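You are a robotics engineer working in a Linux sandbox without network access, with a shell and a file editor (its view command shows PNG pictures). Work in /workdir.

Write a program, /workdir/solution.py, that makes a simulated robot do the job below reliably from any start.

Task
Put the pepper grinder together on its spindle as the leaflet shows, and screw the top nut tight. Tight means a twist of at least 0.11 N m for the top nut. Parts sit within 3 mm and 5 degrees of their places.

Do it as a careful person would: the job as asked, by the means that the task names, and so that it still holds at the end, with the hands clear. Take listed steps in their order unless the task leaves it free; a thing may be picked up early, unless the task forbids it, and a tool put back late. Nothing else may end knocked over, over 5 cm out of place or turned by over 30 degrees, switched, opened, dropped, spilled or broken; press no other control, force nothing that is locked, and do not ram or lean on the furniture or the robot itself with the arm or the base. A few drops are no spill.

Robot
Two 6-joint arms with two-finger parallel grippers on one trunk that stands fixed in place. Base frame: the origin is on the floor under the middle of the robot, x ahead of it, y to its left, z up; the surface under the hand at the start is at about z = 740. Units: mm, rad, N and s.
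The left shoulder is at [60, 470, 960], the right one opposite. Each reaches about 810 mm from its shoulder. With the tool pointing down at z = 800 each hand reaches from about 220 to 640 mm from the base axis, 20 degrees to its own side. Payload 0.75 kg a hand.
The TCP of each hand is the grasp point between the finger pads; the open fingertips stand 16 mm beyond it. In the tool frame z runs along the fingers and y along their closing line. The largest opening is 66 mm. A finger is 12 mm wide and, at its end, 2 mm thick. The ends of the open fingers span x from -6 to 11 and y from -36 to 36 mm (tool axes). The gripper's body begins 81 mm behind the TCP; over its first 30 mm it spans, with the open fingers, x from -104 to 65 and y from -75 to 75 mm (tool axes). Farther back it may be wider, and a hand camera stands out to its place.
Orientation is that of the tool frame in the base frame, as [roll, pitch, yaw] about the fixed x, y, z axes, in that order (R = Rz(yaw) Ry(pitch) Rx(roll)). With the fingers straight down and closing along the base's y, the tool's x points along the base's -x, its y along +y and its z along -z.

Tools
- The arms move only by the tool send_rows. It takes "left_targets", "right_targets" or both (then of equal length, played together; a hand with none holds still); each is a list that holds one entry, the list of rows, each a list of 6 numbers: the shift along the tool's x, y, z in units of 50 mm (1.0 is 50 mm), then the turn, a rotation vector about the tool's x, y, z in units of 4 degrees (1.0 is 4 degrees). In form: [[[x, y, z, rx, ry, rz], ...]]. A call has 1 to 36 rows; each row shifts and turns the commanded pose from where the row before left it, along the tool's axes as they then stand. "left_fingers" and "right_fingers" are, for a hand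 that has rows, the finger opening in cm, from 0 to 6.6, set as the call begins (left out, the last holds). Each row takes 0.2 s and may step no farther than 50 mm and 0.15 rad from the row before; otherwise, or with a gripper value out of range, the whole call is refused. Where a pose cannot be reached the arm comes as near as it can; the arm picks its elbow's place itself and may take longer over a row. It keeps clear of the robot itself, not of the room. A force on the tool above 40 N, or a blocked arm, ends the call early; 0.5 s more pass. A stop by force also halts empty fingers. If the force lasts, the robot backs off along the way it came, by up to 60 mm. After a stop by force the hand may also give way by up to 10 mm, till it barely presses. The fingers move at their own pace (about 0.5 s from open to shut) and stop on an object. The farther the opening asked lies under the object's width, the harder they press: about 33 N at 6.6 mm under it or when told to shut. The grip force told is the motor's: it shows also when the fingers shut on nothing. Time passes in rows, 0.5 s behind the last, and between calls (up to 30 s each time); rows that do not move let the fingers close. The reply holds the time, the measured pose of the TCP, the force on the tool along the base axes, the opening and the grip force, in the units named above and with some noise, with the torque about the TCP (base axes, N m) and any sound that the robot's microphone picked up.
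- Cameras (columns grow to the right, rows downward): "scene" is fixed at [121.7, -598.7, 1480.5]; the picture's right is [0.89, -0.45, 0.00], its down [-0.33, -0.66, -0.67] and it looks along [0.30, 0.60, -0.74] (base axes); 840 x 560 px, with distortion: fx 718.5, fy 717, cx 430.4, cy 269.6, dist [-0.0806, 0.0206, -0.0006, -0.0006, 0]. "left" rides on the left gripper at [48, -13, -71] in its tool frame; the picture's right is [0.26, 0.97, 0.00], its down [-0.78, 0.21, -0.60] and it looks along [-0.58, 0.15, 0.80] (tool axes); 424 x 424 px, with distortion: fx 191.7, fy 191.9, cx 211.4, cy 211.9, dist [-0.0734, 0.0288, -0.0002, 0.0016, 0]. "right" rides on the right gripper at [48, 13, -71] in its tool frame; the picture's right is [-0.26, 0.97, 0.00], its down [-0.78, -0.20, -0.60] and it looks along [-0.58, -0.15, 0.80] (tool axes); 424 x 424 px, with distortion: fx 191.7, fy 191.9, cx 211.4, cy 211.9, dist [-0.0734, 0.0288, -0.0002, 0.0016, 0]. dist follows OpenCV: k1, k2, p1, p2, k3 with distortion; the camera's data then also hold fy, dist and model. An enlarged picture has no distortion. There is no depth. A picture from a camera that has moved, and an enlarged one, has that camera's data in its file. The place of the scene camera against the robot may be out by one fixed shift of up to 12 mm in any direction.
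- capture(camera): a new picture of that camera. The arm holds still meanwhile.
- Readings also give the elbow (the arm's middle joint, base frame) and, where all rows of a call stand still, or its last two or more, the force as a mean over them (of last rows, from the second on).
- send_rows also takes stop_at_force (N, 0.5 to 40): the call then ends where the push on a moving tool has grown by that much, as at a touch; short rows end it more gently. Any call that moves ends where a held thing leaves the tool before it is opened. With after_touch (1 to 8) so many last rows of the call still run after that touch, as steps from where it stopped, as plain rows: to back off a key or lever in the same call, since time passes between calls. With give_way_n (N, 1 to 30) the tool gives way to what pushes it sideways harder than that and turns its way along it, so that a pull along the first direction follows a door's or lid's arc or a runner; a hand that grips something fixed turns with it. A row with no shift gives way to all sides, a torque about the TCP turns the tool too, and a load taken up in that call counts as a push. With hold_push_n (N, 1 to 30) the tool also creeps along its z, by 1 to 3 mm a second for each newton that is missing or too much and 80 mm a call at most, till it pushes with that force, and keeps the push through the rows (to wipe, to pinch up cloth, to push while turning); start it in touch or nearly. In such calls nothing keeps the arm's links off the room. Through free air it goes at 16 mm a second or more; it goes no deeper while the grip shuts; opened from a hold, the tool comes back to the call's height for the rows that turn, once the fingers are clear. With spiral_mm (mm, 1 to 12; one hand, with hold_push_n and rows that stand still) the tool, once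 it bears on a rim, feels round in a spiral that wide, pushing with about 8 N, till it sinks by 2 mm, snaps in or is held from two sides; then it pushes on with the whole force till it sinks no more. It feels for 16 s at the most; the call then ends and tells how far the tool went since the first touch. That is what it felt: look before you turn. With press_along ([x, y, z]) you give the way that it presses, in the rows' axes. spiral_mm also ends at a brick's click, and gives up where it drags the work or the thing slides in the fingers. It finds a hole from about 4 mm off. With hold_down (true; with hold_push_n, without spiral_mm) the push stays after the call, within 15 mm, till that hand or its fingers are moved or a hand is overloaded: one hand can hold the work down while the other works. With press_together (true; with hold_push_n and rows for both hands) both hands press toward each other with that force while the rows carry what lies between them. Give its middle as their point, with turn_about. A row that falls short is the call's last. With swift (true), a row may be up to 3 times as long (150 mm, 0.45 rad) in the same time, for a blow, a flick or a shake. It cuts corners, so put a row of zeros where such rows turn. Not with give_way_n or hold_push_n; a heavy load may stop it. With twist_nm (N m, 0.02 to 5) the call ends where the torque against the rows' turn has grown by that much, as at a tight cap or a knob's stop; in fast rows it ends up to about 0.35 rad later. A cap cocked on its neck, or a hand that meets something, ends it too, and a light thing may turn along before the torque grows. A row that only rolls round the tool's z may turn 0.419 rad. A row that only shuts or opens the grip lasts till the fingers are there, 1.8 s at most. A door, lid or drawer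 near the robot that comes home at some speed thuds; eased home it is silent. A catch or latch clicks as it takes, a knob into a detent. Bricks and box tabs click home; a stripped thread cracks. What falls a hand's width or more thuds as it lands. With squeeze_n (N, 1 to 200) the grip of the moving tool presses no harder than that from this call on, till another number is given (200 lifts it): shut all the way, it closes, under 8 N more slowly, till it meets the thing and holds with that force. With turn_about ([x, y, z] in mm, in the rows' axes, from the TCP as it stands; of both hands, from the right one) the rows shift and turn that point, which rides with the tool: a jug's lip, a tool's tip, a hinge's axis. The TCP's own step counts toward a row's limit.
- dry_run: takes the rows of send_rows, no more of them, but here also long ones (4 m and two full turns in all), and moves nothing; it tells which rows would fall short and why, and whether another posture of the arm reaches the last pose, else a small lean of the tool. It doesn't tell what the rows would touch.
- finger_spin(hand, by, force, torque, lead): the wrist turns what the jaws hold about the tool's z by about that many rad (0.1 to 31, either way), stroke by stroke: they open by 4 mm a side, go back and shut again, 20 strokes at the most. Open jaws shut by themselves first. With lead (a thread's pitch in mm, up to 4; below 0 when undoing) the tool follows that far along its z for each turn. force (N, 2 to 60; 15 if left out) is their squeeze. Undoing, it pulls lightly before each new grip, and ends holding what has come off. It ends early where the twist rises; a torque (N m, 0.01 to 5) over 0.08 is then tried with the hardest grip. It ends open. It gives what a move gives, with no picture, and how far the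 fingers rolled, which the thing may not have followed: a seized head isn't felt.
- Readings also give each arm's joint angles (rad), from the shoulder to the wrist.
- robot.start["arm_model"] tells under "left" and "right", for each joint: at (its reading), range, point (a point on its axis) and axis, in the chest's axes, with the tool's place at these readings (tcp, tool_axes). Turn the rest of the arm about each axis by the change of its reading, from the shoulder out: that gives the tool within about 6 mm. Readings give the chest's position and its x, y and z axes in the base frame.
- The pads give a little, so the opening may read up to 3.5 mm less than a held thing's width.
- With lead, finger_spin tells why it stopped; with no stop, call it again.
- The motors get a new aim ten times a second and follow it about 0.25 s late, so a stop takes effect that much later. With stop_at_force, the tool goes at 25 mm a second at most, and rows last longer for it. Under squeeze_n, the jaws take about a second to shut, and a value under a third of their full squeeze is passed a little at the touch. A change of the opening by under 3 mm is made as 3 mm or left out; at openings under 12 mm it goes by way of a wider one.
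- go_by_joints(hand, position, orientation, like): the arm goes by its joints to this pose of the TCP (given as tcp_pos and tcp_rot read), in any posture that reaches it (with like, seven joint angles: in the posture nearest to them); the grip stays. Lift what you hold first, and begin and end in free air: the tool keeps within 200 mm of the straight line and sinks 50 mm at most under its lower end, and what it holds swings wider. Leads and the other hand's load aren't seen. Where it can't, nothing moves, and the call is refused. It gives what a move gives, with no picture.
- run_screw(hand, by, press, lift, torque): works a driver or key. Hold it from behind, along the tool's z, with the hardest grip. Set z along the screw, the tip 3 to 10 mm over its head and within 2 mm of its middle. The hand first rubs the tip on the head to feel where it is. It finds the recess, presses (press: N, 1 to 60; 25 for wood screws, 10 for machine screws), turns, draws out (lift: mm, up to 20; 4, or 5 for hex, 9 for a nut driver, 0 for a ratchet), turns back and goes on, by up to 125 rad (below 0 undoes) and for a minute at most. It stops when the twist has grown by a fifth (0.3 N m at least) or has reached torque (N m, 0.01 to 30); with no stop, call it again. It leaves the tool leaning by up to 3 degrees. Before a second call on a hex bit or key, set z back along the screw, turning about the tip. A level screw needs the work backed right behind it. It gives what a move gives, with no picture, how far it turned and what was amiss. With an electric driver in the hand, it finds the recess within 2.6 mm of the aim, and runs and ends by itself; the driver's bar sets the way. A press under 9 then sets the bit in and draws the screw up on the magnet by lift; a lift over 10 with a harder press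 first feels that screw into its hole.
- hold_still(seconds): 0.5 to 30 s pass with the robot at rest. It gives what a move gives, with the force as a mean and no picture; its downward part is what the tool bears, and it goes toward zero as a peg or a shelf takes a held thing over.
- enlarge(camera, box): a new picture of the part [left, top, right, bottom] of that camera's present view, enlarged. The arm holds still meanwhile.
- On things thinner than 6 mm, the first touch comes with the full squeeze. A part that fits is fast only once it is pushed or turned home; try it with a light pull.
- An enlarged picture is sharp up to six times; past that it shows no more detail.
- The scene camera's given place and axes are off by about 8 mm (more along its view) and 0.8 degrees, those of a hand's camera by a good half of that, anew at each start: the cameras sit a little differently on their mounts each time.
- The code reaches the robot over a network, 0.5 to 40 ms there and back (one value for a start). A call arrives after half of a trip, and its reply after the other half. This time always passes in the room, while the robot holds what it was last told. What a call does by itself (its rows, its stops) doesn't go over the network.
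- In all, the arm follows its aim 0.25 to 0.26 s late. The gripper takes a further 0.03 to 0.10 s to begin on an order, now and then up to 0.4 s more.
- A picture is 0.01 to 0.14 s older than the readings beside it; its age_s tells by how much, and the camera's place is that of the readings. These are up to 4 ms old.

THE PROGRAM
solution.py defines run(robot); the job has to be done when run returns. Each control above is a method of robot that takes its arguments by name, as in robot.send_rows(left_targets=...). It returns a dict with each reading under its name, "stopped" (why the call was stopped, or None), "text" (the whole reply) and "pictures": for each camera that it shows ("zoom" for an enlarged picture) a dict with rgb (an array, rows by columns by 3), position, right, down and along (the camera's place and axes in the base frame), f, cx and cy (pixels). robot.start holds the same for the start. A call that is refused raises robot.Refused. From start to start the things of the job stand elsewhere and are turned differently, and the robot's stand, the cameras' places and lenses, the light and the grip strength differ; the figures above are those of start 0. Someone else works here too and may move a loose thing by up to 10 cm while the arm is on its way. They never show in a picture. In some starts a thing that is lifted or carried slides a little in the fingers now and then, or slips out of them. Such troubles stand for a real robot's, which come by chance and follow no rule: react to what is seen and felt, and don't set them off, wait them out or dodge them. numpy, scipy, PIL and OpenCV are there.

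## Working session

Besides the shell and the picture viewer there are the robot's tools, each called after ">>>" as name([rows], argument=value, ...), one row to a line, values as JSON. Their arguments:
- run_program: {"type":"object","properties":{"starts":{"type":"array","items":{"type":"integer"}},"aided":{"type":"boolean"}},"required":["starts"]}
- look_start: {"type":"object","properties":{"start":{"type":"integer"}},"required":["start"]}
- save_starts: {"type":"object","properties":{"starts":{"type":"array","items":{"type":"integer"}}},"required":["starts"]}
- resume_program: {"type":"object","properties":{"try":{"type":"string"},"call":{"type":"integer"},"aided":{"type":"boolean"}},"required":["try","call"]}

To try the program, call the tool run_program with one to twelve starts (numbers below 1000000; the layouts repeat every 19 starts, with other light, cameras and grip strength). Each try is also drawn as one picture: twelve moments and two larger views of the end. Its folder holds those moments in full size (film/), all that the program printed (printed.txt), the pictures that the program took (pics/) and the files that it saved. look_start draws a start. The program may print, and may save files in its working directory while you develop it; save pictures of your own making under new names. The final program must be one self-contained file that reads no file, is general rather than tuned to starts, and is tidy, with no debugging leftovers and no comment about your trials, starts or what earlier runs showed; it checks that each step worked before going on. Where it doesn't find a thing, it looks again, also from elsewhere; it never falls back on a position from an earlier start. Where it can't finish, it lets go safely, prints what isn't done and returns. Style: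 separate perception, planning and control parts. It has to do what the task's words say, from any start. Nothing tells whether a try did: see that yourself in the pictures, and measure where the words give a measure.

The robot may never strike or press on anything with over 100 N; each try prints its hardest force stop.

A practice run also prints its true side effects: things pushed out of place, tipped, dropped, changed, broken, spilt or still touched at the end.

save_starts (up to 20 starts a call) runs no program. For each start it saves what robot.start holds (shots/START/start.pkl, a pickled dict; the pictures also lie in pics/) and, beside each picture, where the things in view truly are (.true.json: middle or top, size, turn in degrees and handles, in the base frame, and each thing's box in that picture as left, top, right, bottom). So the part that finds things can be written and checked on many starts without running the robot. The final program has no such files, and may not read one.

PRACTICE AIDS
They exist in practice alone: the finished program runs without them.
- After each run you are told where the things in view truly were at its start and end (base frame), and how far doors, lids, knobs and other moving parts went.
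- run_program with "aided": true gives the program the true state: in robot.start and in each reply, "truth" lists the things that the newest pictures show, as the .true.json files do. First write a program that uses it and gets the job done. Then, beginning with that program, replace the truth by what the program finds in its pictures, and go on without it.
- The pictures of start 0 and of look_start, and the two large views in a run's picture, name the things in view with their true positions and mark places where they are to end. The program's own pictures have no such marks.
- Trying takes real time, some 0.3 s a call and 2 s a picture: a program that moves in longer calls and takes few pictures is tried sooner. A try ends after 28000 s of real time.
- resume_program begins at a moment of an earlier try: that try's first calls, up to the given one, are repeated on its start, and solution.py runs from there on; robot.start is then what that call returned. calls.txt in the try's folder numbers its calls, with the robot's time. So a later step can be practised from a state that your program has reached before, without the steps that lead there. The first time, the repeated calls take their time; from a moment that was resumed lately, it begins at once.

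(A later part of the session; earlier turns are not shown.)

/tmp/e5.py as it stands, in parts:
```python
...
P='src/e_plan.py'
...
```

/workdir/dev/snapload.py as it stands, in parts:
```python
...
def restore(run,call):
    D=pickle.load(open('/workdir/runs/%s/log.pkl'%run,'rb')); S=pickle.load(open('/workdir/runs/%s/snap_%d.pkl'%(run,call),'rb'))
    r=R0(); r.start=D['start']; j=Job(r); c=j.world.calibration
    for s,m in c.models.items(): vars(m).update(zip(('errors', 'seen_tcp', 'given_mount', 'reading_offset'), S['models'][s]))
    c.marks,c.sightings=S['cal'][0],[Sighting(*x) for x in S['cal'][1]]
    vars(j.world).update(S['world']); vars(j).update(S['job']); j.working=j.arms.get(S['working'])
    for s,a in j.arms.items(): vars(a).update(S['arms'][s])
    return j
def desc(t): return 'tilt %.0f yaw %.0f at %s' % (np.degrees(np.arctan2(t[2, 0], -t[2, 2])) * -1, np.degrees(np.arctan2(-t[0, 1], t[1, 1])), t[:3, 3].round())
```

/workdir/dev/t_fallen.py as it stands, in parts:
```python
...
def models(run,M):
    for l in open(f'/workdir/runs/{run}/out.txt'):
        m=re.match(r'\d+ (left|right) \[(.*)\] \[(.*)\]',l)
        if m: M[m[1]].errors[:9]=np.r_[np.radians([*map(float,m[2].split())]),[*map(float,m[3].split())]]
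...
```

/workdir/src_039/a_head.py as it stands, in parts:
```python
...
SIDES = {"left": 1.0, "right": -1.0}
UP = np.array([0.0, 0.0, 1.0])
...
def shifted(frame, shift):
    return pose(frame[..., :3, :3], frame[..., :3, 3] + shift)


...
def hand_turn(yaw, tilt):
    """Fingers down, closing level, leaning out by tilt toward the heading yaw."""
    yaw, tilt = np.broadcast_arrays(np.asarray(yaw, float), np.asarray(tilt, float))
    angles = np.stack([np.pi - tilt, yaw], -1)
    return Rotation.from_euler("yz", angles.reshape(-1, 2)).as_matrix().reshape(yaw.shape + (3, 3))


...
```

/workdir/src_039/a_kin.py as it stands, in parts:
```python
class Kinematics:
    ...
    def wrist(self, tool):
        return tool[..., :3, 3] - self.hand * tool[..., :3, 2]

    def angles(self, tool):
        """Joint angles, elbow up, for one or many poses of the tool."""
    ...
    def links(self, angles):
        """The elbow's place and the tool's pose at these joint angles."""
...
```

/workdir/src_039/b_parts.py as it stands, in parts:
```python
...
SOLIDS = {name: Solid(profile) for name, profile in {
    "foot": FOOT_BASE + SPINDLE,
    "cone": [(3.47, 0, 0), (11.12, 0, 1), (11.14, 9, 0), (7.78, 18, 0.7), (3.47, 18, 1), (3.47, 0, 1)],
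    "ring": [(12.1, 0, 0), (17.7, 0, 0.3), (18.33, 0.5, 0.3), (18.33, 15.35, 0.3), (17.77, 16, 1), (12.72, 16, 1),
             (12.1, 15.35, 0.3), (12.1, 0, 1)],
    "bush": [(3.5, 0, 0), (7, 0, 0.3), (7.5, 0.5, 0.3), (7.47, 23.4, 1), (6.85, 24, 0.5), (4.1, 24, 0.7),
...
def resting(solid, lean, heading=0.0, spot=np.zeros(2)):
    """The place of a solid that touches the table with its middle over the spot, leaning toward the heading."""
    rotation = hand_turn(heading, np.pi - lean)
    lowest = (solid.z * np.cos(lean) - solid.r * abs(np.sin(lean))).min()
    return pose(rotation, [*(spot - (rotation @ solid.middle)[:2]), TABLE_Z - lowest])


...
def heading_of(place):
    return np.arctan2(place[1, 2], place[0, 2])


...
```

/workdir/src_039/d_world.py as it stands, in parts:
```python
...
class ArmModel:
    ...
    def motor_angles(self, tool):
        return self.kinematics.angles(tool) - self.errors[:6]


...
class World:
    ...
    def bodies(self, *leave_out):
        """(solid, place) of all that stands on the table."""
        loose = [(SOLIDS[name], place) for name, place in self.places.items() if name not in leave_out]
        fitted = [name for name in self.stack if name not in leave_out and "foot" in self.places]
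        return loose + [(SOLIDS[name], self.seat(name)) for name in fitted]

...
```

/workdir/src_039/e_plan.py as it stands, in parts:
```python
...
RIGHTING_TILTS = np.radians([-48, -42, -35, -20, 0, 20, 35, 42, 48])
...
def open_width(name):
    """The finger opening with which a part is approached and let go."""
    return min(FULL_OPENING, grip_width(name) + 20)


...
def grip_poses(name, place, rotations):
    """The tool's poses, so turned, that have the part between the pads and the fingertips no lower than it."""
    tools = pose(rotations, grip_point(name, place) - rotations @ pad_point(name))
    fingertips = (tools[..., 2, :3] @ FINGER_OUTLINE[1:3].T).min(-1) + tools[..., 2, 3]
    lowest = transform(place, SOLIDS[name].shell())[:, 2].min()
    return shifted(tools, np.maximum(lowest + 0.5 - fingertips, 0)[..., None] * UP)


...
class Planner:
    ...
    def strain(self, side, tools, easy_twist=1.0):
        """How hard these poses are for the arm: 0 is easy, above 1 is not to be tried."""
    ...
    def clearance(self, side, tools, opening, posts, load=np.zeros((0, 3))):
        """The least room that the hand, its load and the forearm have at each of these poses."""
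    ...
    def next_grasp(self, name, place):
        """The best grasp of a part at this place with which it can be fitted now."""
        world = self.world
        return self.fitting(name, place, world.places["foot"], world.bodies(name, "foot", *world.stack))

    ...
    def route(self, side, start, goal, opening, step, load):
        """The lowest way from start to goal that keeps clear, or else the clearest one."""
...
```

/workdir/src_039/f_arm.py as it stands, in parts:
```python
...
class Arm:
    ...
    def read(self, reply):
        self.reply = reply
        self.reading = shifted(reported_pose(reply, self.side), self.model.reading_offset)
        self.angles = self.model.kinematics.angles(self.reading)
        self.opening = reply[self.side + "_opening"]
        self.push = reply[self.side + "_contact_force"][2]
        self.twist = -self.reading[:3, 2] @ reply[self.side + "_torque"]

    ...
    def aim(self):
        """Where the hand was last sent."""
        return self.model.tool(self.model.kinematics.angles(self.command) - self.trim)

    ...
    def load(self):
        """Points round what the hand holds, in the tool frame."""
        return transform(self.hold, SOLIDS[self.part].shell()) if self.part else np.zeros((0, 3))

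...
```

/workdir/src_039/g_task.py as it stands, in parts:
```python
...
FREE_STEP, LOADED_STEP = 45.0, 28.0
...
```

View /workdir/runs/040_start28/film.png

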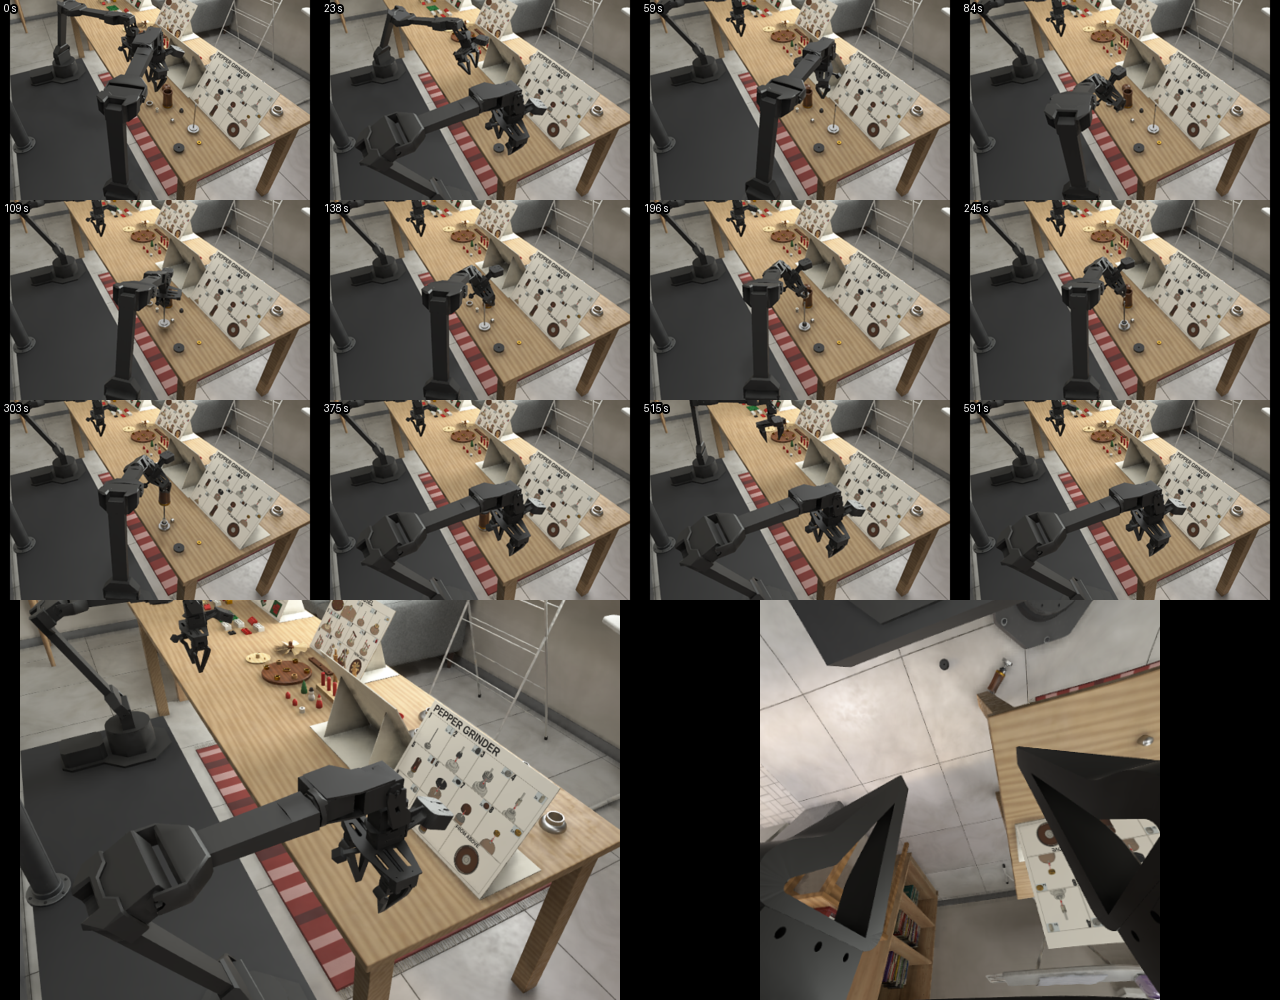

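```bash
cd /workdir; grep -E "PRINT|STOPPED|SHORT|FOUND|RIGHTING|SETDOWN|CPU|heard|Trace|PICKED|SEAT|SNAP|survey" runs/040_start28/out.txt | cut -c1-220
```

```text
1       l survey rows 2 [ 302.1  141.6 1039.8] miss [ 2.1 -2.4 -5.2] [ 0.1  0.1 -0. ] F [  9. -11.   2.] op 65.9
2       l survey rows 9 [ 280.1  448.8 1049.1] miss [ 0.1 -1.2 -0.9] [-0.9 -0.1  0.1] F [ 9. -2.  3.] op 65.9
3       r survey rows 1 [ 300.9 -186.7 1042.6] miss [ 0.9  2.7 -2.4] [-0.5  0.5  0. ] F [6. 9. 3.] op 65.9
4       r survey rows 8 [ 282.4 -448.5 1050.6] miss [2.4 1.5 0.6] [0.6 0.2 0.3] F [8. 1. 5.] op 65.9
5       l survey rows 6 [ 335.   331.8 1026.6] miss [-5.   1.8 -3.4] [-0.5  0.6  0.1] F [-6.  5. -3.] op 65.9
10       l survey rows 17 [ 417.96  302.08 1034.65] miss [-2.04  2.08 -0.35] [-0.6  0.2  0.3] F [-10.   4.  -5.] op 65.9
17       l survey rows 12 [ 419.34  202.71 1036.05] miss [-0.66  2.71  1.05] [-0.2  0.5  0.5] F [-12.   9.  -6.] op 65.9
25       l survey rows 20 [ 389.85    4.19 1030.1 ] miss [-0.15  4.19  0.1 ] [ 0.5  0.3 -0.3] F [-10.  16.  -6.] op 65.9
36       l survey rows 9 [ 382.38   99.9  1022.74] miss [ 2.38 -0.1  -7.26] [ 0.6  0.6 -0.2] F [  7. -13.   2.] op 65.9
46       l survey rows 8 [ 319.79   93.12 1031.63] miss [-0.21  3.12  1.63] [-0.  -0.3 -0.4] F [-8. 12. -6.] op 65.9
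53       l survey rows 13 [ 338.88   81.16 1031.54] miss [-1.12  1.16  1.54] [-0.1 -0.2 -0.2] F [-9. 13. -6.] op 65.9
59       l survey rows 21 [330.67 149.25 967.29] miss [ 0.67 -0.75 -2.71] [0.2 0.3 0.1] F [  6. -11.  -1.] op 65.9
68       l survey rows 2 [ 328.88  153.13 1031.24] miss [-1.12  3.13 -8.76] [0.7 0.5 0. ] F [-0. -0. -7.] op 65.9
69       l survey rows 10 [ 281.68  451.73 1049.14] miss [ 1.68  1.73 -0.86] [-0.9 -0.2 -0.2] F [-0. -0. -1.] op 65.9
70       r survey rows 6 [ 337.4 -332.3 1028. ] miss [-2.6 -2.3 -2. ] [0.3 0.5 0.2] F [-7. -3. -3.] op 65.9
77       r survey rows 17 [ 418.31 -300.32 1034.4 ] miss [-1.69 -0.32 -0.6 ] [ 0.6  0.3 -0.4] F [-11.  -4.  -6.] op 65.9
85       r survey rows 12 [ 418.99 -200.97 1033.7 ] miss [-1.01 -0.97 -1.3 ] [ 0.3  0.1 -0.5] F [-11. -10.  -6.] op 65.9
95       r survey rows 20 [ 389.31   -3.12 1028.2 ] miss [-0.69 -3.12 -1.8 ] [-0.5  0.3  0.2] F [ -6. -10.  -3.] op 65.9
105       r survey rows 9 [ 380.68  -98.79 1022.91] miss [ 0.68  1.21 -7.09] [-0.5  0.6  0.2] F [ 9. 13.  1.] op 65.9
116       r survey rows 8 [ 319.48  -91.01 1029.6 ] miss [-0.52 -1.01 -0.4 ] [-0.2 -0.4  0.4] F [ -9. -14.  -7.] op 65.9
124       r survey rows 13 [ 338.52  -80.91 1030.32] miss [-1.48 -0.91  0.32] [ 0.  -0.1  0.2] F [-6. -9. -4.] op 65.9
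131       r survey rows 21 [ 328.97 -148.34  965.73] miss [-1.03  1.66 -4.27] [-0.6  0.4 -0.3] F [ 5. 12. -0.] op 65.9
142       r survey rows 2 [ 328.47 -151.05 1029.89] miss [ -1.53  -1.05 -10.11] [-0.9  0.5  0.3] F [ 0.  2. -7.] op 65.9
143       r survey rows 10 [ 278.07 -449.45 1045.69] miss [-1.93  0.55 -4.31] [ 0.4 -0.1  0.2] F [-5. -0. -6.] op 65.9
143 survey {'cone': array([532., -29.]), 'bush': array([419.,  28.]), 'guide': array([ 393., -242.]), 'nut': array([453., -75.]), 'barrel': array([492.,  49.]), 'foot': array([ 514., -172.]), 'collar': array([ 493., -255
143 SNAP foot
154 PICKED foot right tilt 20 yaw 30 grip at [ 2.21  0.29 -1.87] axis [-0.32  0.   -0.95] ([506.0, -176.0, 839.0], 1)
154 SETDOWN foot right tilt 19 yaw 50 at [399. -92. 864.] lean 0
164 SNAP cone
179 PICKED cone right tilt 30 yaw 60 grip at [ 0.16  0.47 17.13] axis [-0.5   0.   -0.87] ([527.0, -29.0, 770.0], 1)
206     heard: thud
209 SEAT cone 0.75 [ 0.64 -0.37  1.12] ([397.0, -93.0, 768.0], 0) ([397.0, -93.0, 823.0], 0)
209 SNAP ring
213 PRINT Setback: the ring burr is not where it was
213 SNAP ring
217 FOUND ring [  0.     0.     1.   362.18  54.87 740.  ] ([361.0, 55.0, 748.0], 0)
229 PICKED ring right tilt 35 yaw 20 grip at [ 0.81  0.19 12.56] axis [-0.57 -0.   -0.82] ([361.0, 55.0, 772.0], 1)
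263 SEAT ring 0.80 [0.66 1.87 0.42] ([396.0, -90.0, 767.0], 0) ([397.0, -91.0, 823.0], 0)
263 SNAP bush
275 PICKED bush right tilt 30 yaw 20 grip at [1.1  0.29 9.08] axis [-0.49 -0.   -0.87] ([416.0, 27.0, 779.0], 0)
310 SEAT bush 0.74 [-0.49 -1.19  1.31] ([396.0, -91.0, 789.0], 0) ([397.0, -91.0, 823.0], 0)
310 SNAP barrel
320 PICKED barrel right tilt 35 yaw 50 grip at [0.05 0.19 1.24] axis [-0.55  0.   -0.84] ([485.0, 44.0, 799.0], 1)
366 SEAT barrel 0.80 [-0.05 -0.89  0.75] ([397.0, -91.0, 801.0], 0) ([397.0, -91.0, 823.0], 0)
366 SNAP guide
377 PICKED guide right tilt 20 yaw -30 grip at [ 1.19  0.29 12.75] axis [-0.34  0.01 -0.94] ([387.0, -246.0, 777.0], 1)
408 SEAT guide 0.76 [ 0.05 -0.25  0.5 ] ([396.0, -91.0, 849.0], 0) ([397.0, -91.0, 823.0], 0)
408 SNAP head
421 PICKED head left tilt 35 yaw -70 grip at [ 1.46 -0.11  9.09] axis [-0.55  0.   -0.83] ([548.0, 177.0, 782.0], 1)
482 SEAT head 0.62 [ 0.04 -0.09  1.2 ] ([397.0, -92.0, 873.0], 0) ([397.0, -91.0, 823.0], 0)
482 SNAP collar
493 PICKED collar right tilt 20 yaw -20 grip at [ 1.79  0.23 15.83] axis [-0.34  0.   -0.94] ([484.0, -258.0, 768.0], 2)
518 SEAT collar 0.74 [-0.25 -0.58  0.4 ] ([396.0, -92.0, 893.0], 0) ([397.0, -91.0, 823.0], 0)
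518 SNAP nut
522 PRINT Setback: the foot is not where it was
522 SNAP nut
523     heard: thud, thud, thud
588 PRINT Stopped: Failure('the foot was not found')
590 PRINT Not done: fit the top nut, tighten the top nut
590 CPU 45.510825836 MB 357
```

```bash
cd /workdir; sed -n '/^51[5-9] /p;/^52[0-9] /p' runs/040_start28/out.txt | cut -c1-220; python3 - <<'E'
import pickle,cv2,numpy as np
D=pickle.load(open('/workdir/runs/040_start28/log.pkl','rb'))
ims=[]
for i,l in enumerate(D['log']):
    if 515<=i+1<=526:
        tr={t['name']:(t['centre'],t['tilt']) for t in l['r'].get('truth',[]) or []}
        print(i+1,l['name'],tr)
        for c,p in l['r']['pictures'].items():
            if l['name']=='capture': ims.append(cv2.imdecode(p['rgb'],1)[...,::-1])
cv2.imwrite('/workdir/view/a.png',np.hstack(ims))
E
```

```text
515       r let_go rows 2 [396.23 -94.06 912.25] miss [ 0.35 -1.41  0.06] [-0.1 -0.2 -0.2] F [-0. -1.  4.] op 39.7
516       r let_go rows 3 [394.39 -94.5  937.28] miss [ -1.48  -1.85 -19.72] [-1.5  1.2  0.1] F [ 2.  1. -7.] op 39.7
518     locate locate_threaded collar 0.71 [397.85 -90.13 893.36] d [-0.24 -0.5   0.36] tilt 0.3
518     locate locate_threaded collar 0.74 [397.83 -90.16 893.4 ] d [-0.02 -0.04  0.04] tilt 0.3
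518 SEAT collar 0.74 [-0.25 -0.58  0.4 ] ([396.0, -92.0, 893.0], 0) ([397.0, -91.0, 823.0], 0)
518 SNAP nut
519       r go rows 13 [450.12 -73.85 807.56] miss [-2.45  1.08 -0.44] [-0.3  0.4  0. ] F [-14. -15.   1.] op 39.7
521     locate look_at nut 0.58 [453.83 -75.64 750.41] d [ 1.26 -0.71  0.41] tilt 0.0
522     locate look_at base 0.01 [397.7  -87.22 749.35] d [-0.39  2.4  -0.15] tilt 0.0
522 PRINT Setback: the foot is not where it was
522 SNAP nut
523     heard: thud, thud, thud
523       r find rows 10 [450.72 -74.01 947.85] miss [  0.6   -0.16 -12.15] [-0.7  1.2  0. ] F [-6. -7. -6.] op 39.7
524       r go rows 11 [ 353.95 -128.32  952.95] miss [ 1.81 -0.13 -7.05] [-0.7  0.7 -0.2] F [10. 11. -0.] op 65.6
525   CAND foot ([240.0, -202.0, 97.0], 40)
526       r find rows 3 [ 353.75 -128.32  952.95] miss [ 1.61 -0.13 -7.05] [-0.7  0.7 -0.2] F [ 9. 11. -0.] op 65.6
527       r go rows 11 [ 406.69 -149.14  958.43] miss [-1.83 -0.43 -1.57] [-0.   0.2  0.1] F [-11.  -8.  -2.] op 65.6
528   CAND foot ([240.0, -202.0, 97.0], 40)
529       r find rows 3 [ 406.89 -149.05  958.63] miss [-1.63 -0.33 -1.37] [-0.   0.2  0.1] F [-11.  -7.  -2.] op 65.6
515 send_rows {'pepper grinder foot': ([397.0, -91.0, 823.0], 0), 'cone burr': ([397.0, -91.0, 768.0], 0), 'ring burr': ([396.0, -90.0, 767.0], 0), 'spindle bush': ([396.0, -91.0, 789.0], 0), 'pepper grinder barrel': ([397.0, -91.0, 801.0], 0), 'spindle guide': ([396.0, -91.0, 849.0], 0), 'pepper grinder head': ([397.0, -92.0, 873.0], 0), 'brass collar': ([396.0, -92.0, 893.0], 0), 'top nut': ([450.0, -75.0, 750.0], 0), 'leaflet': ([724.0, -165.0, 873.0], 0)}
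516 send_rows {'pepper grinder foot': ([397.0, -91.0, 823.0], 0), 'cone burr': ([397.0, -91.0, 768.0], 0), 'ring burr': ([396.0, -90.0, 767.0], 0), 'spindle bush': ([396.0, -91.0, 789.0], 0), 'pepper grinder barrel': ([397.0, -91.0, 801.0], 0), 'spindle guide': ([396.0, -91.0, 849.0], 0), 'pepper grinder head': ([397.0, -92.0, 873.0], 0), 'brass collar': ([396.0, -92.0, 893.0], 0), 'top nut': ([450.0, -75.0, 750.0], 0), 'leaflet': ([724.0, -165.0, 873.0], 0)}
517 capture {'pepper grinder foot': ([397.0, -91.0, 823.0], 0), 'cone burr': ([397.0, -91.0, 768.0], 0), 'ring burr': ([396.0, -90.0, 767.0], 0), 'spindle bush': ([396.0, -91.0, 789.0], 0), 'pepper grinder barrel': ([397.0, -91.0, 801.0], 0), 'spindle guide': ([396.0, -91.0, 849.0], 0), 'pepper grinder head': ([397.0, -92.0, 873.0], 0), 'brass collar': ([396.0, -92.0, 893.0], 0), 'top nut': ([450.0, -75.0, 750.0], 0), 'leaflet': ([724.0, -165.0, 873.0], 0)}
518 enlarge {'pepper grinder foot': ([397.0, -91.0, 823.0], 0), 'cone burr': ([397.0, -91.0, 768.0], 0), 'ring burr': ([396.0, -90.0, 767.0], 0), 'spindle bush': ([396.0, -91.0, 789.0], 0), 'pepper grinder barrel': ([397.0, -91.0, 801.0], 0), 'spindle guide': ([396.0, -91.0, 849.0], 0), 'pepper grinder head': ([397.0, -92.0, 873.0], 0), 'brass collar': ([396.0, -92.0, 893.0], 0), 'top nut': ([450.0, -75.0, 750.0], 0), 'leaflet': ([724.0, -165.0, 873.0], 0)}
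519 send_rows {'pepper grinder foot': ([219.0, -125.0, 491.0], 19), 'cone burr': ([222.0, -140.0, 450.0], 22), 'ring burr': ([222.0, -138.0, 455.0], 28), 'spindle bush': ([220.0, -129.0, 480.0], 19), 'pepper grinder barrel': ([217.0, -119.0, 507.0], 20), 'spindle guide': ([212.0, -98.0, 572.0], 21), 'pepper grinder head': ([212.0, -81.0, 613.0], 24), 'brass collar': ([249.0, -59.0, 640.0], 86), 'top nut': ([451.0, -76.0, 750.0], 0), 'leaflet': ([716.0, 260.0, 873.0], 0)}
520 capture {'pepper grinder foot': ([206.0, -129.0, 413.0], 19), 'cone burr': ([214.0, -141.0, 373.0], 21), 'ring burr': ([214.0, -138.0, 378.0], 29), 'spindle bush': ([208.0, -131.0, 406.0], 19), 'pepper grinder barrel': ([202.0, -120.0, 435.0], 21), 'spindle guide': ([190.0, -101.0, 506.0], 24), 'pepper grinder head': ([189.0, -83.0, 551.0], 25), 'brass collar': ([230.0, -59.0, 581.0], 87), 'top nut': ([451.0, -76.0, 750.0], 0), 'leaflet': ([716.0, 260.0, 873.0], 0)}
521 enlarge {'pepper grinder foot': ([179.0, -136.0, 193.0], 24), 'cone burr': ([194.0, -143.0, 158.0], 24), 'ring burr': ([194.0, -140.0, 164.0], 31), 'spindle bush': ([178.0, -135.0, 197.0], 24), 'pepper grinder barrel': ([169.0, -123.0, 232.0], 30), 'spindle guide': ([138.0, -108.0, 317.0], 36), 'pepper grinder head': ([135.0, -87.0, 373.0], 34), 'brass collar': ([187.0, -59.0, 410.0], 86), 'top nut': ([451.0, -76.0, 750.0], 0), 'leaflet': ([716.0, 260.0, 873.0], 0)}
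522 enlarge {'pepper grinder foot': ([240.0, -202.0, 97.0], 40), 'cone burr': ([220.0, -172.0, 54.0], 40), 'ring burr': ([219.0, -172.0, 54.0], 40), 'spindle bush': ([228.0, -184.0, 72.0], 41), 'pepper grinder barrel': ([236.0, -210.0, 105.0], 29), 'spindle guide': ([173.0, -188.0, 52.0], 49), 'pepper grinder head': ([59.0, -176.0, 148.0], 118), 'brass collar': ([227.0, -38.0, 130.0], 34), 'top nut': ([451.0, -76.0, 750.0], 0), 'leaflet': ([716.0, 260.0, 873.0], 0)}
523 send_rows {}
524 send_rows {}
525 capture {}
526 send_rows {}
```

View /workdir/view/a.png

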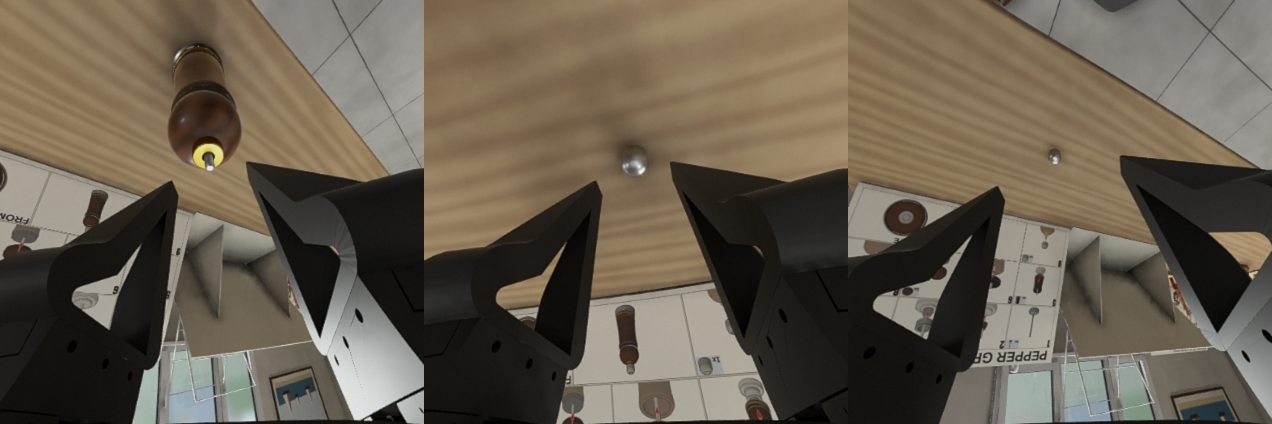

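```bash
cd /workdir; cat dev/snapload.py; cat dev/t_carry.py | head -30
```

```text
exec(open('/workdir/dev/replay.py').read())
class R0:
    Refused=Exception
def restore(run,call):
    D=pickle.load(open('/workdir/runs/%s/log.pkl'%run,'rb')); S=pickle.load(open('/workdir/runs/%s/snap_%d.pkl'%(run,call),'rb'))
    r=R0(); r.start=D['start']; j=Job(r); c=j.world.calibration
    for s,m in c.models.items(): vars(m).update(zip(('errors', 'seen_tcp', 'given_mount', 'reading_offset'), S['models'][s]))
    c.marks,c.sightings=S['cal'][0],[Sighting(*x) for x in S['cal'][1]]
    vars(j.world).update(S['world']); vars(j).update(S['job']); j.working=j.arms.get(S['working'])
    for s,a in j.arms.items(): vars(a).update(S['arms'][s])
    return j
def desc(t): return 'tilt %.0f yaw %.0f at %s' % (np.degrees(np.arctan2(t[2, 0], -t[2, 2])) * -1, np.degrees(np.arctan2(-t[0, 1], t[1, 1])), t[:3, 3].round())
exec(open('/workdir/dev/replay.py').read())
L=pickle.load(open('/workdir/dev/layouts.pkl','rb')); start=pickle.load(open('/workdir/shots/0/start.pkl','rb'))
ims=[]; tot=[]
for s in map(int,sys.argv[1:]):
    T,wall=L[s]; W=World(start); W.places={n:standing(p) for n,p in T.items()}; W.wall=wall-4
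    c=np.vstack([transform(p,so.shell()) for so,p in W.bodies()])[:,:2]; W.area=np.array([c.min(0),c.max(0)]); P=Planner(W)
    mv=P.work_spot()
    if mv: W.places['foot']=mv[0]
    im=np.full((420,800,3),255,np.uint8); px=lambda p:(int(450-p[1]),int(640-p[0]))
    cv2.rectangle(im,px(W.area[0]),px([W.wall,W.area[1,1]]),(180,180,180))
    for x,y,r,t in P.posts(W.bodies()): cv2.circle(im,px((x,y)),int(r),(0,0,0),1+(t>800))
    out=[f'{s} foot {W.places["foot"][:2,3].round()} inset {W.inset(W.places["foot"][:3,3]):.0f}']
    for n in list(PARTS)[1:]:
        if n not in W.places: continue
        g=P.next_grasp(n,W.places[n])
        if np.isinf(g.cost): sp,g=P.relay(n); W.places[n]=sp; g=P.next_grasp(n,sp)
        hold=inverse(g.tool)@W.places.pop(n); load=transform(hold,SOLIDS[n].shell()); f=W.places['foot']
        o=P.on_spindle(g.side,n,hold,f,W.bodies('foot',*W.stack))
        goal=P.tip_looks(g.side,n,hold,upright_pose(hold,o.tool[:3,:3],f[:3,3]+SPINDLE_TOP*UP))[0]; st=shifted(g.tool,40*UP)
        old=P.route(g.side,st,goal,grip_width(n),28,load); t0=time.time(); new=P.carrying_route(g.side,st,goal,grip_width(n),28,load); t=time.time()-t0
        h=[P.hazard(np.vstack([st[None],w]),load)/1000 for w in (old,new)]; tot.append(h)
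        out.append('%s %.0f>%.0f rows %d>%d room %.0f %.1fs;'%(n,*h,len(old),len(new),P.clearance(g.side,new,grip_width(n),P.posts(W.bodies()),load).min(),t))
        b=np.vstack([st[None],new])@hold
        for p,q in zip(b[:-1,:3,3],b[1:,:3,3]):
            k=np.clip((q[2]-780)/150,0,1); cv2.line(im,px(p),px(q),(int(255*(1-k)),0,int(255*k)),1,cv2.LINE_AA); cv2.circle(im,px(q),2,(int(255*(1-k)),0,int(255*k)),-1)
        W.stack.append(n)
    print(*out,flush=True); cv2.putText(im,str(s),(5,25),0,.8,(0,0,0),2); ims.append(im)
print(np.mean(tot,0))
ims+=[0*im]*(len(ims)%2)
cv2.imwrite('/workdir/view/carry.png',np.vstack([np.hstack(ims[i:i+2]) for i in range(0,len(ims),2)]))
```

```bash
cd /workdir; cat > /tmp/t1.py <<'E'
exec(open('/workdir/dev/snapload.py').read())
j=restore('040_start28',518); W,P=j.world,j.planner; a=j.arms['right']
print({n:p[:3,3].round() for n,p in W.places.items()},W.stack,W.wall,W.area)
g=P.next_grasp('nut',W.places['nut']); print(g.cost,g.side,desc(g.tool))
posts=P.posts(W.bodies()); print(np.round(posts))
goal=shifted(g.tool,40*UP)
way=P.route('right',a.aim,goal,open_width('nut'),FREE_STEP,np.zeros((0,3)))
print('start',desc(a.aim),P.clearance('right',a.aim[None],41,posts))
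for t,r in zip(way,P.clearance('right',way,41,posts)): print(desc(t),r.round(1), P.models['right'].motor_angles(t))
print(P.clearance('right',np.array([shifted(g.tool,h*UP) for h in range(0,200,20)]),41,posts))
kin=P.models['right'].kinematics
print(kin.links(kin.angles(goal))[0],kin.wrist(goal))
E
python3 /tmp/t1.py
```

```text
{'nut': array([453., -75., 740.]), 'foot': array([398., -90., 740.])} ['cone', 'ring', 'bush', 'barrel', 'guide', 'head', 'collar'] 621.0116491932853 [[ 368.52 -266.74]
 [ 576.01  201.76]]
1.1277872409526337 right tilt 0 yaw -0 at [453. -75. 761.]
[[453. -75.  10. 760.]
 [398. -90.  29. 759.]
 [398. -90.   3. 907.]
 [398. -90.  11. 777.]
 [398. -90.  18. 775.]
 [398. -90.   8. 801.]
 [398. -90.  27. 849.]
 [398. -90.  24. 857.]
 [398. -90.  26. 889.]
 [398. -90.  10. 897.]]
start tilt 20 yaw 50 at [396. -93. 957.] [29.44]
tilt 18 yaw 46 at [401. -91. 943.] 16.0 [ 0.85 -1.02  1.32 -0.04  0.97  0.01]
tilt 16 yaw 41 at [406. -90. 929.] 12.3 [ 0.85 -0.97  1.29 -0.06  0.98  0.1 ]
tilt 14 yaw 37 at [411. -88. 916.] 6.0 [ 0.85 -0.92  1.25 -0.08  1.    0.19]
tilt 13 yaw 32 at [416. -86. 902.] -7.0 [ 0.85 -0.87  1.21 -0.09  1.03  0.27]
tilt 11 yaw 28 at [421. -85. 888.] -6.8 [ 0.85 -0.82  1.17 -0.1   1.05  0.35]
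tilt 9 yaw 24 at [426. -83. 874.] -5.7 [ 0.84 -0.77  1.12 -0.1   1.08  0.42]
tilt 7 yaw 19 at [431. -82. 860.] -3.8 [ 0.84 -0.71  1.06 -0.09  1.11  0.49]
tilt 6 yaw 14 at [437. -80. 845.] -1.3 [ 0.83 -0.65  1.   -0.08  1.14  0.56]
tilt 4 yaw 9 at [442. -78. 830.] -1.7 [ 0.82 -0.59  0.94 -0.07  1.18  0.62]
tilt 2 yaw 5 at [447. -77. 816.] -7.2 [ 0.81 -0.53  0.88 -0.05  1.21  0.69]
tilt 0 yaw 0 at [453. -75. 801.] -9.2 [ 0.8  -0.47  0.81 -0.03  1.24  0.75]
[-10.48  -9.23  -9.23   0.     5.02   9.24  13.47  15.59  19.84  33.5 ]
[ 252.54 -276.33 1098.06] [ 452.57  -74.93 1000.72]
```

```bash
cd /workdir; grep -E "PRINT|STOPPED|SHORT|FOUND|CAND|RIGHTING|SETDOWN|CPU|heard|Trace|PICKED|SEAT|SNAP" runs/040_start31/out.txt | cut -c1-220 | tail -22; sed -n '/^41[0-9] /p' runs/040_start31/out.txt | cut -c1-200; ls runs/040_start31/*.pkl; grep -E "PRINT|STOPPED|SHORT|FOUND|CAND|RIGHTING|SETDOWN|CPU|heard|Trace" runs/040_start23/out.txt | cut -c1-220
```

```text
331 PICKED guide right tilt 20 yaw -40 grip at [ 1.52  0.29 13.15] axis [-0.35 -0.   -0.94] ([415.0, -292.0, 777.0], 1)
361 SEAT guide 0.81 [-0.8   0.22  0.17] ([344.0, -94.0, 849.0], 0) ([344.0, -93.0, 823.0], 0)
361 SNAP head
374 PICKED head left tilt 30 yaw -80 grip at [ 1.03 -0.53 10.97] axis [-0.49  0.01 -0.87] ([400.0, -16.0, 777.0], 2)
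404 SEAT head 0.55 [-0.12 -0.34  1.61] ([345.0, -94.0, 873.0], 0) ([344.0, -93.0, 823.0], 0)
405 SEAT head 0.56 [-0.19  0.26 -0.22] ([345.0, -94.0, 873.0], 0) ([344.0, -93.0, 823.0], 0)
405 SNAP collar
418 PICKED collar right tilt 20 yaw 110 grip at [ 1.84  0.3  14.23] axis [-0.34  0.   -0.94] ([381.0, -177.0, 771.0], 1)
419    STOPPED send_rows stopped in row 7 (right hand): the held thing left the tool; the commanded pose is now the measured one
419     heard: thud
419 PRINT Setback: the right hand was stopped on its way
419 SNAP collar
419 PRINT Setback: the brass collar slipped out of the fingers
419 SNAP collar
423   CAND collar 0.77 [ 362. -172.  750.] lean 90 head 161; ([371.0, -166.0, 749.0], 90)
423 SEAT collar 0.00 [ 0. -0.  0.] ([371.0, -166.0, 749.0], 90) ([344.0, -93.0, 823.0], 0)
424 SEAT collar 0.00 [-3.44  1.49 -0.  ] ([371.0, -166.0, 749.0], 90) ([344.0, -93.0, 823.0], 0)
428   CAND collar 0.73 [ 362. -171.  750.] lean 90 head 161; ([371.0, -166.0, 749.0], 90)
428 FOUND collar [  -0.95    0.32    0.    366.06 -172.68  749.95] ([371.0, -166.0, 749.0], 90)
428 PRINT Stopped: Failure('the brass collar has fallen where no hand can take it')
430 PRINT Not done: fit the brass collar, fit the top nut, tighten the top nut
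430 CPU 45.300982146 MB 353
410       r take rows 3 [ 376.97 -180.05  770.47] miss [-0.64  1.55  2.48] [0.4 0.2 0.6] F [-2. -2.  5.] op 39.6
411       r settle rows 5 [ 378.84 -181.26  760.25] miss [1.23 0.33 0.26] [-0.1 -0.  -0.3] F [-2. -2.  4.] op 39.6
412       r settle rows 5 [ 378.21 -181.4   761.52] miss [0.6  0.2  1.53] [ 0.  -0.4 -0.3] F [3. 2. 4.] op 39.6
413       r settle rows 5 [ 376.16 -182.14  758.73] miss [-1.45 -0.55 -1.26] [-0.   0.1  0.3] F [-2. -2.  4.] op 39.6
414       r settle rows 5 [ 377.38 -182.01  758.7 ] miss [-0.23 -0.41 -1.28] [-0.1 -0.1 -0.1] F [-3. -3.  5.] op 39.6
415       r take rows 2 [ 377.12 -180.87  758.59] miss [-0.49  0.73 -1.4 ] [ 0.2 -0.1 -0. ] F [-3. -2.  6.] op 18.5
416       r pick rows 6 [ 374.84 -184.43  786.22] miss [ -2.77  -2.83 -13.76] [-1.   0.9 -0.3] F [-1. -0. -8.] op 18.5
418     locate measure_hold collar 0.81 [ 373.26 -181.77  770.8 ] d [-0.49  0.48 -0.15] tilt 0.6
418     hold [ 1.84  0.3  14.23] [-19.59   0.02]
418 PICKED collar right tilt 20 yaw 110 grip at [ 1.84  0.3  14.23] axis [-0.34  0.   -0.94] ([381.0, -177.0, 771.0], 1)
419    STOPPED send_rows stopped in row 7 (right hand): the held thing left the tool; the commanded pose is now the measured one
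419     heard: thud
419       r go rows 19 [ 364.48 -166.08  887.2 ] miss [ 47.52 -80.97 -62.07] [ 0.2  1.4 35.9] F [-4. -2. -1.] op 0.0
419 PRINT Setback: the right hand was stopped on its way
419 SNAP collar
419 PRINT Setback: the brass collar slipped out of the fingers
419 SNAP collar
runs/040_start31/log.pkl
runs/040_start31/snap_104.pkl
runs/040_start31/snap_125.pkl
runs/040_start31/snap_167.pkl
runs/040_start31/snap_209.pkl
runs/040_start31/snap_255.pkl
runs/040_start31/snap_258.pkl
runs/040_start31/snap_321.pkl
runs/040_start31/snap_361.pkl
runs/040_start31/snap_405.pkl
runs/040_start31/snap_419.pkl
282    STOPPED send_rows stopped in row 7 (right hand): the held thing left the tool; the commanded pose is now the measured one
282 PRINT Setback: the right hand was stopped on its way
282 PRINT Setback: the barrel slipped out of the fingers
286   CAND barrel ([421.0, 40.0, 787.0], 0)
292   CAND barrel 0.44 [419.  44. 788.] lean 0 head -0; ([421.0, 40.0, 787.0], 0)
308   CAND barrel 0.70 [420.  43. 788.] lean 0 head 0; ([421.0, 40.0, 787.0], 0)
308 FOUND barrel [  0.     0.     1.   419.73  42.97 740.  ] ([421.0, 40.0, 787.0], 0)
509 SETDOWN nut left tilt 9 yaw -90 at [318.   5. 760.] lean 0
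737 PRINT The grinder is together and its top nut is tight.
737 CPU 74.8819461 MB 341
```

```bash
cd /workdir; cat > /tmp/t2.py <<'E'
exec(open('/workdir/dev/snapload.py').read())
j=restore('040_start31',419); W,P=j.world,j.planner
name='collar'; W.places[name]=found=resting(SOLIDS[name],np.pi/2,np.radians(161),np.array([362.,-171]))
print({n:p[:3,3].round() for n,p in W.places.items()},W.stack,W.wall,W.area)
posts=P.posts(W.bodies(name))
for side in SIDES:
  for dy in (0,180,90,-90):
    tools=grip_poses(name,found,hand_turn(heading_of(found)+np.radians(dy),RIGHTING_TILTS))
    print(side,dy,'strain',P.strain(side,tools).round(1),'room',P.clearance(side,tools,open_width(name),posts).round())
E
python3 /tmp/t2.py
```

```text
{'nut': array([ 299., -168.,  740.]), 'foot': array([338., -99., 741.]), 'collar': array([ 366., -172.,  750.])} ['cone', 'ring', 'bush', 'barrel', 'guide', 'head'] 464.61114822085545 [[ 243.19 -351.45]
 [ 431.61  249.43]]
left 0 strain [2.4 2.3 2.2 2.2 3.2 4.2 5.  5.3 5.6] room [-16. -17. -21. -22. -18.   4. -12. -35. -56.]
left 180 strain [5.7 5.4 5.  4.3 3.2 2.2 2.2 2.3 2.4] room [-80. -70. -55. -17.  -2. -21. -21. -21. -21.]
left 90 strain [5.7 5.4 5.1 4.3 3.2 2.2 2.2 2.3 2.4] room [ 11.  14.  13.   8.  -6. -21. -26. -26. -25.]
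left -90 strain [2.4 2.3 2.2 2.1 3.2 4.3 5.  5.4 5.7] room [-25. -26. -26. -26. -12.   3.  11.  14.  14.]
right 0 strain [0.3 0.1 0.  0.  0.  0.  0.  0.1 0.4] room [-16. -17. -21. -22. -18.   4. -12. -35. -56.]
right 180 strain [0.4 0.1 0.  0.  0.  0.  0.  0.1 0.3] room [-80. -70. -55. -17.  -2. -21. -21. -21. -21.]
right 90 strain [2.1 1.9 1.4 0.8 0.  0.2 0.4 0.8 1.2] room [ 11.  14.  14.  14.   3. -21. -26. -26. -25.]
right -90 strain [1.3 0.8 0.4 0.  0.  0.8 1.4 1.9 2.1] room [-25. -26. -26. -26. -12.   3.  14.  14.  14.]
```

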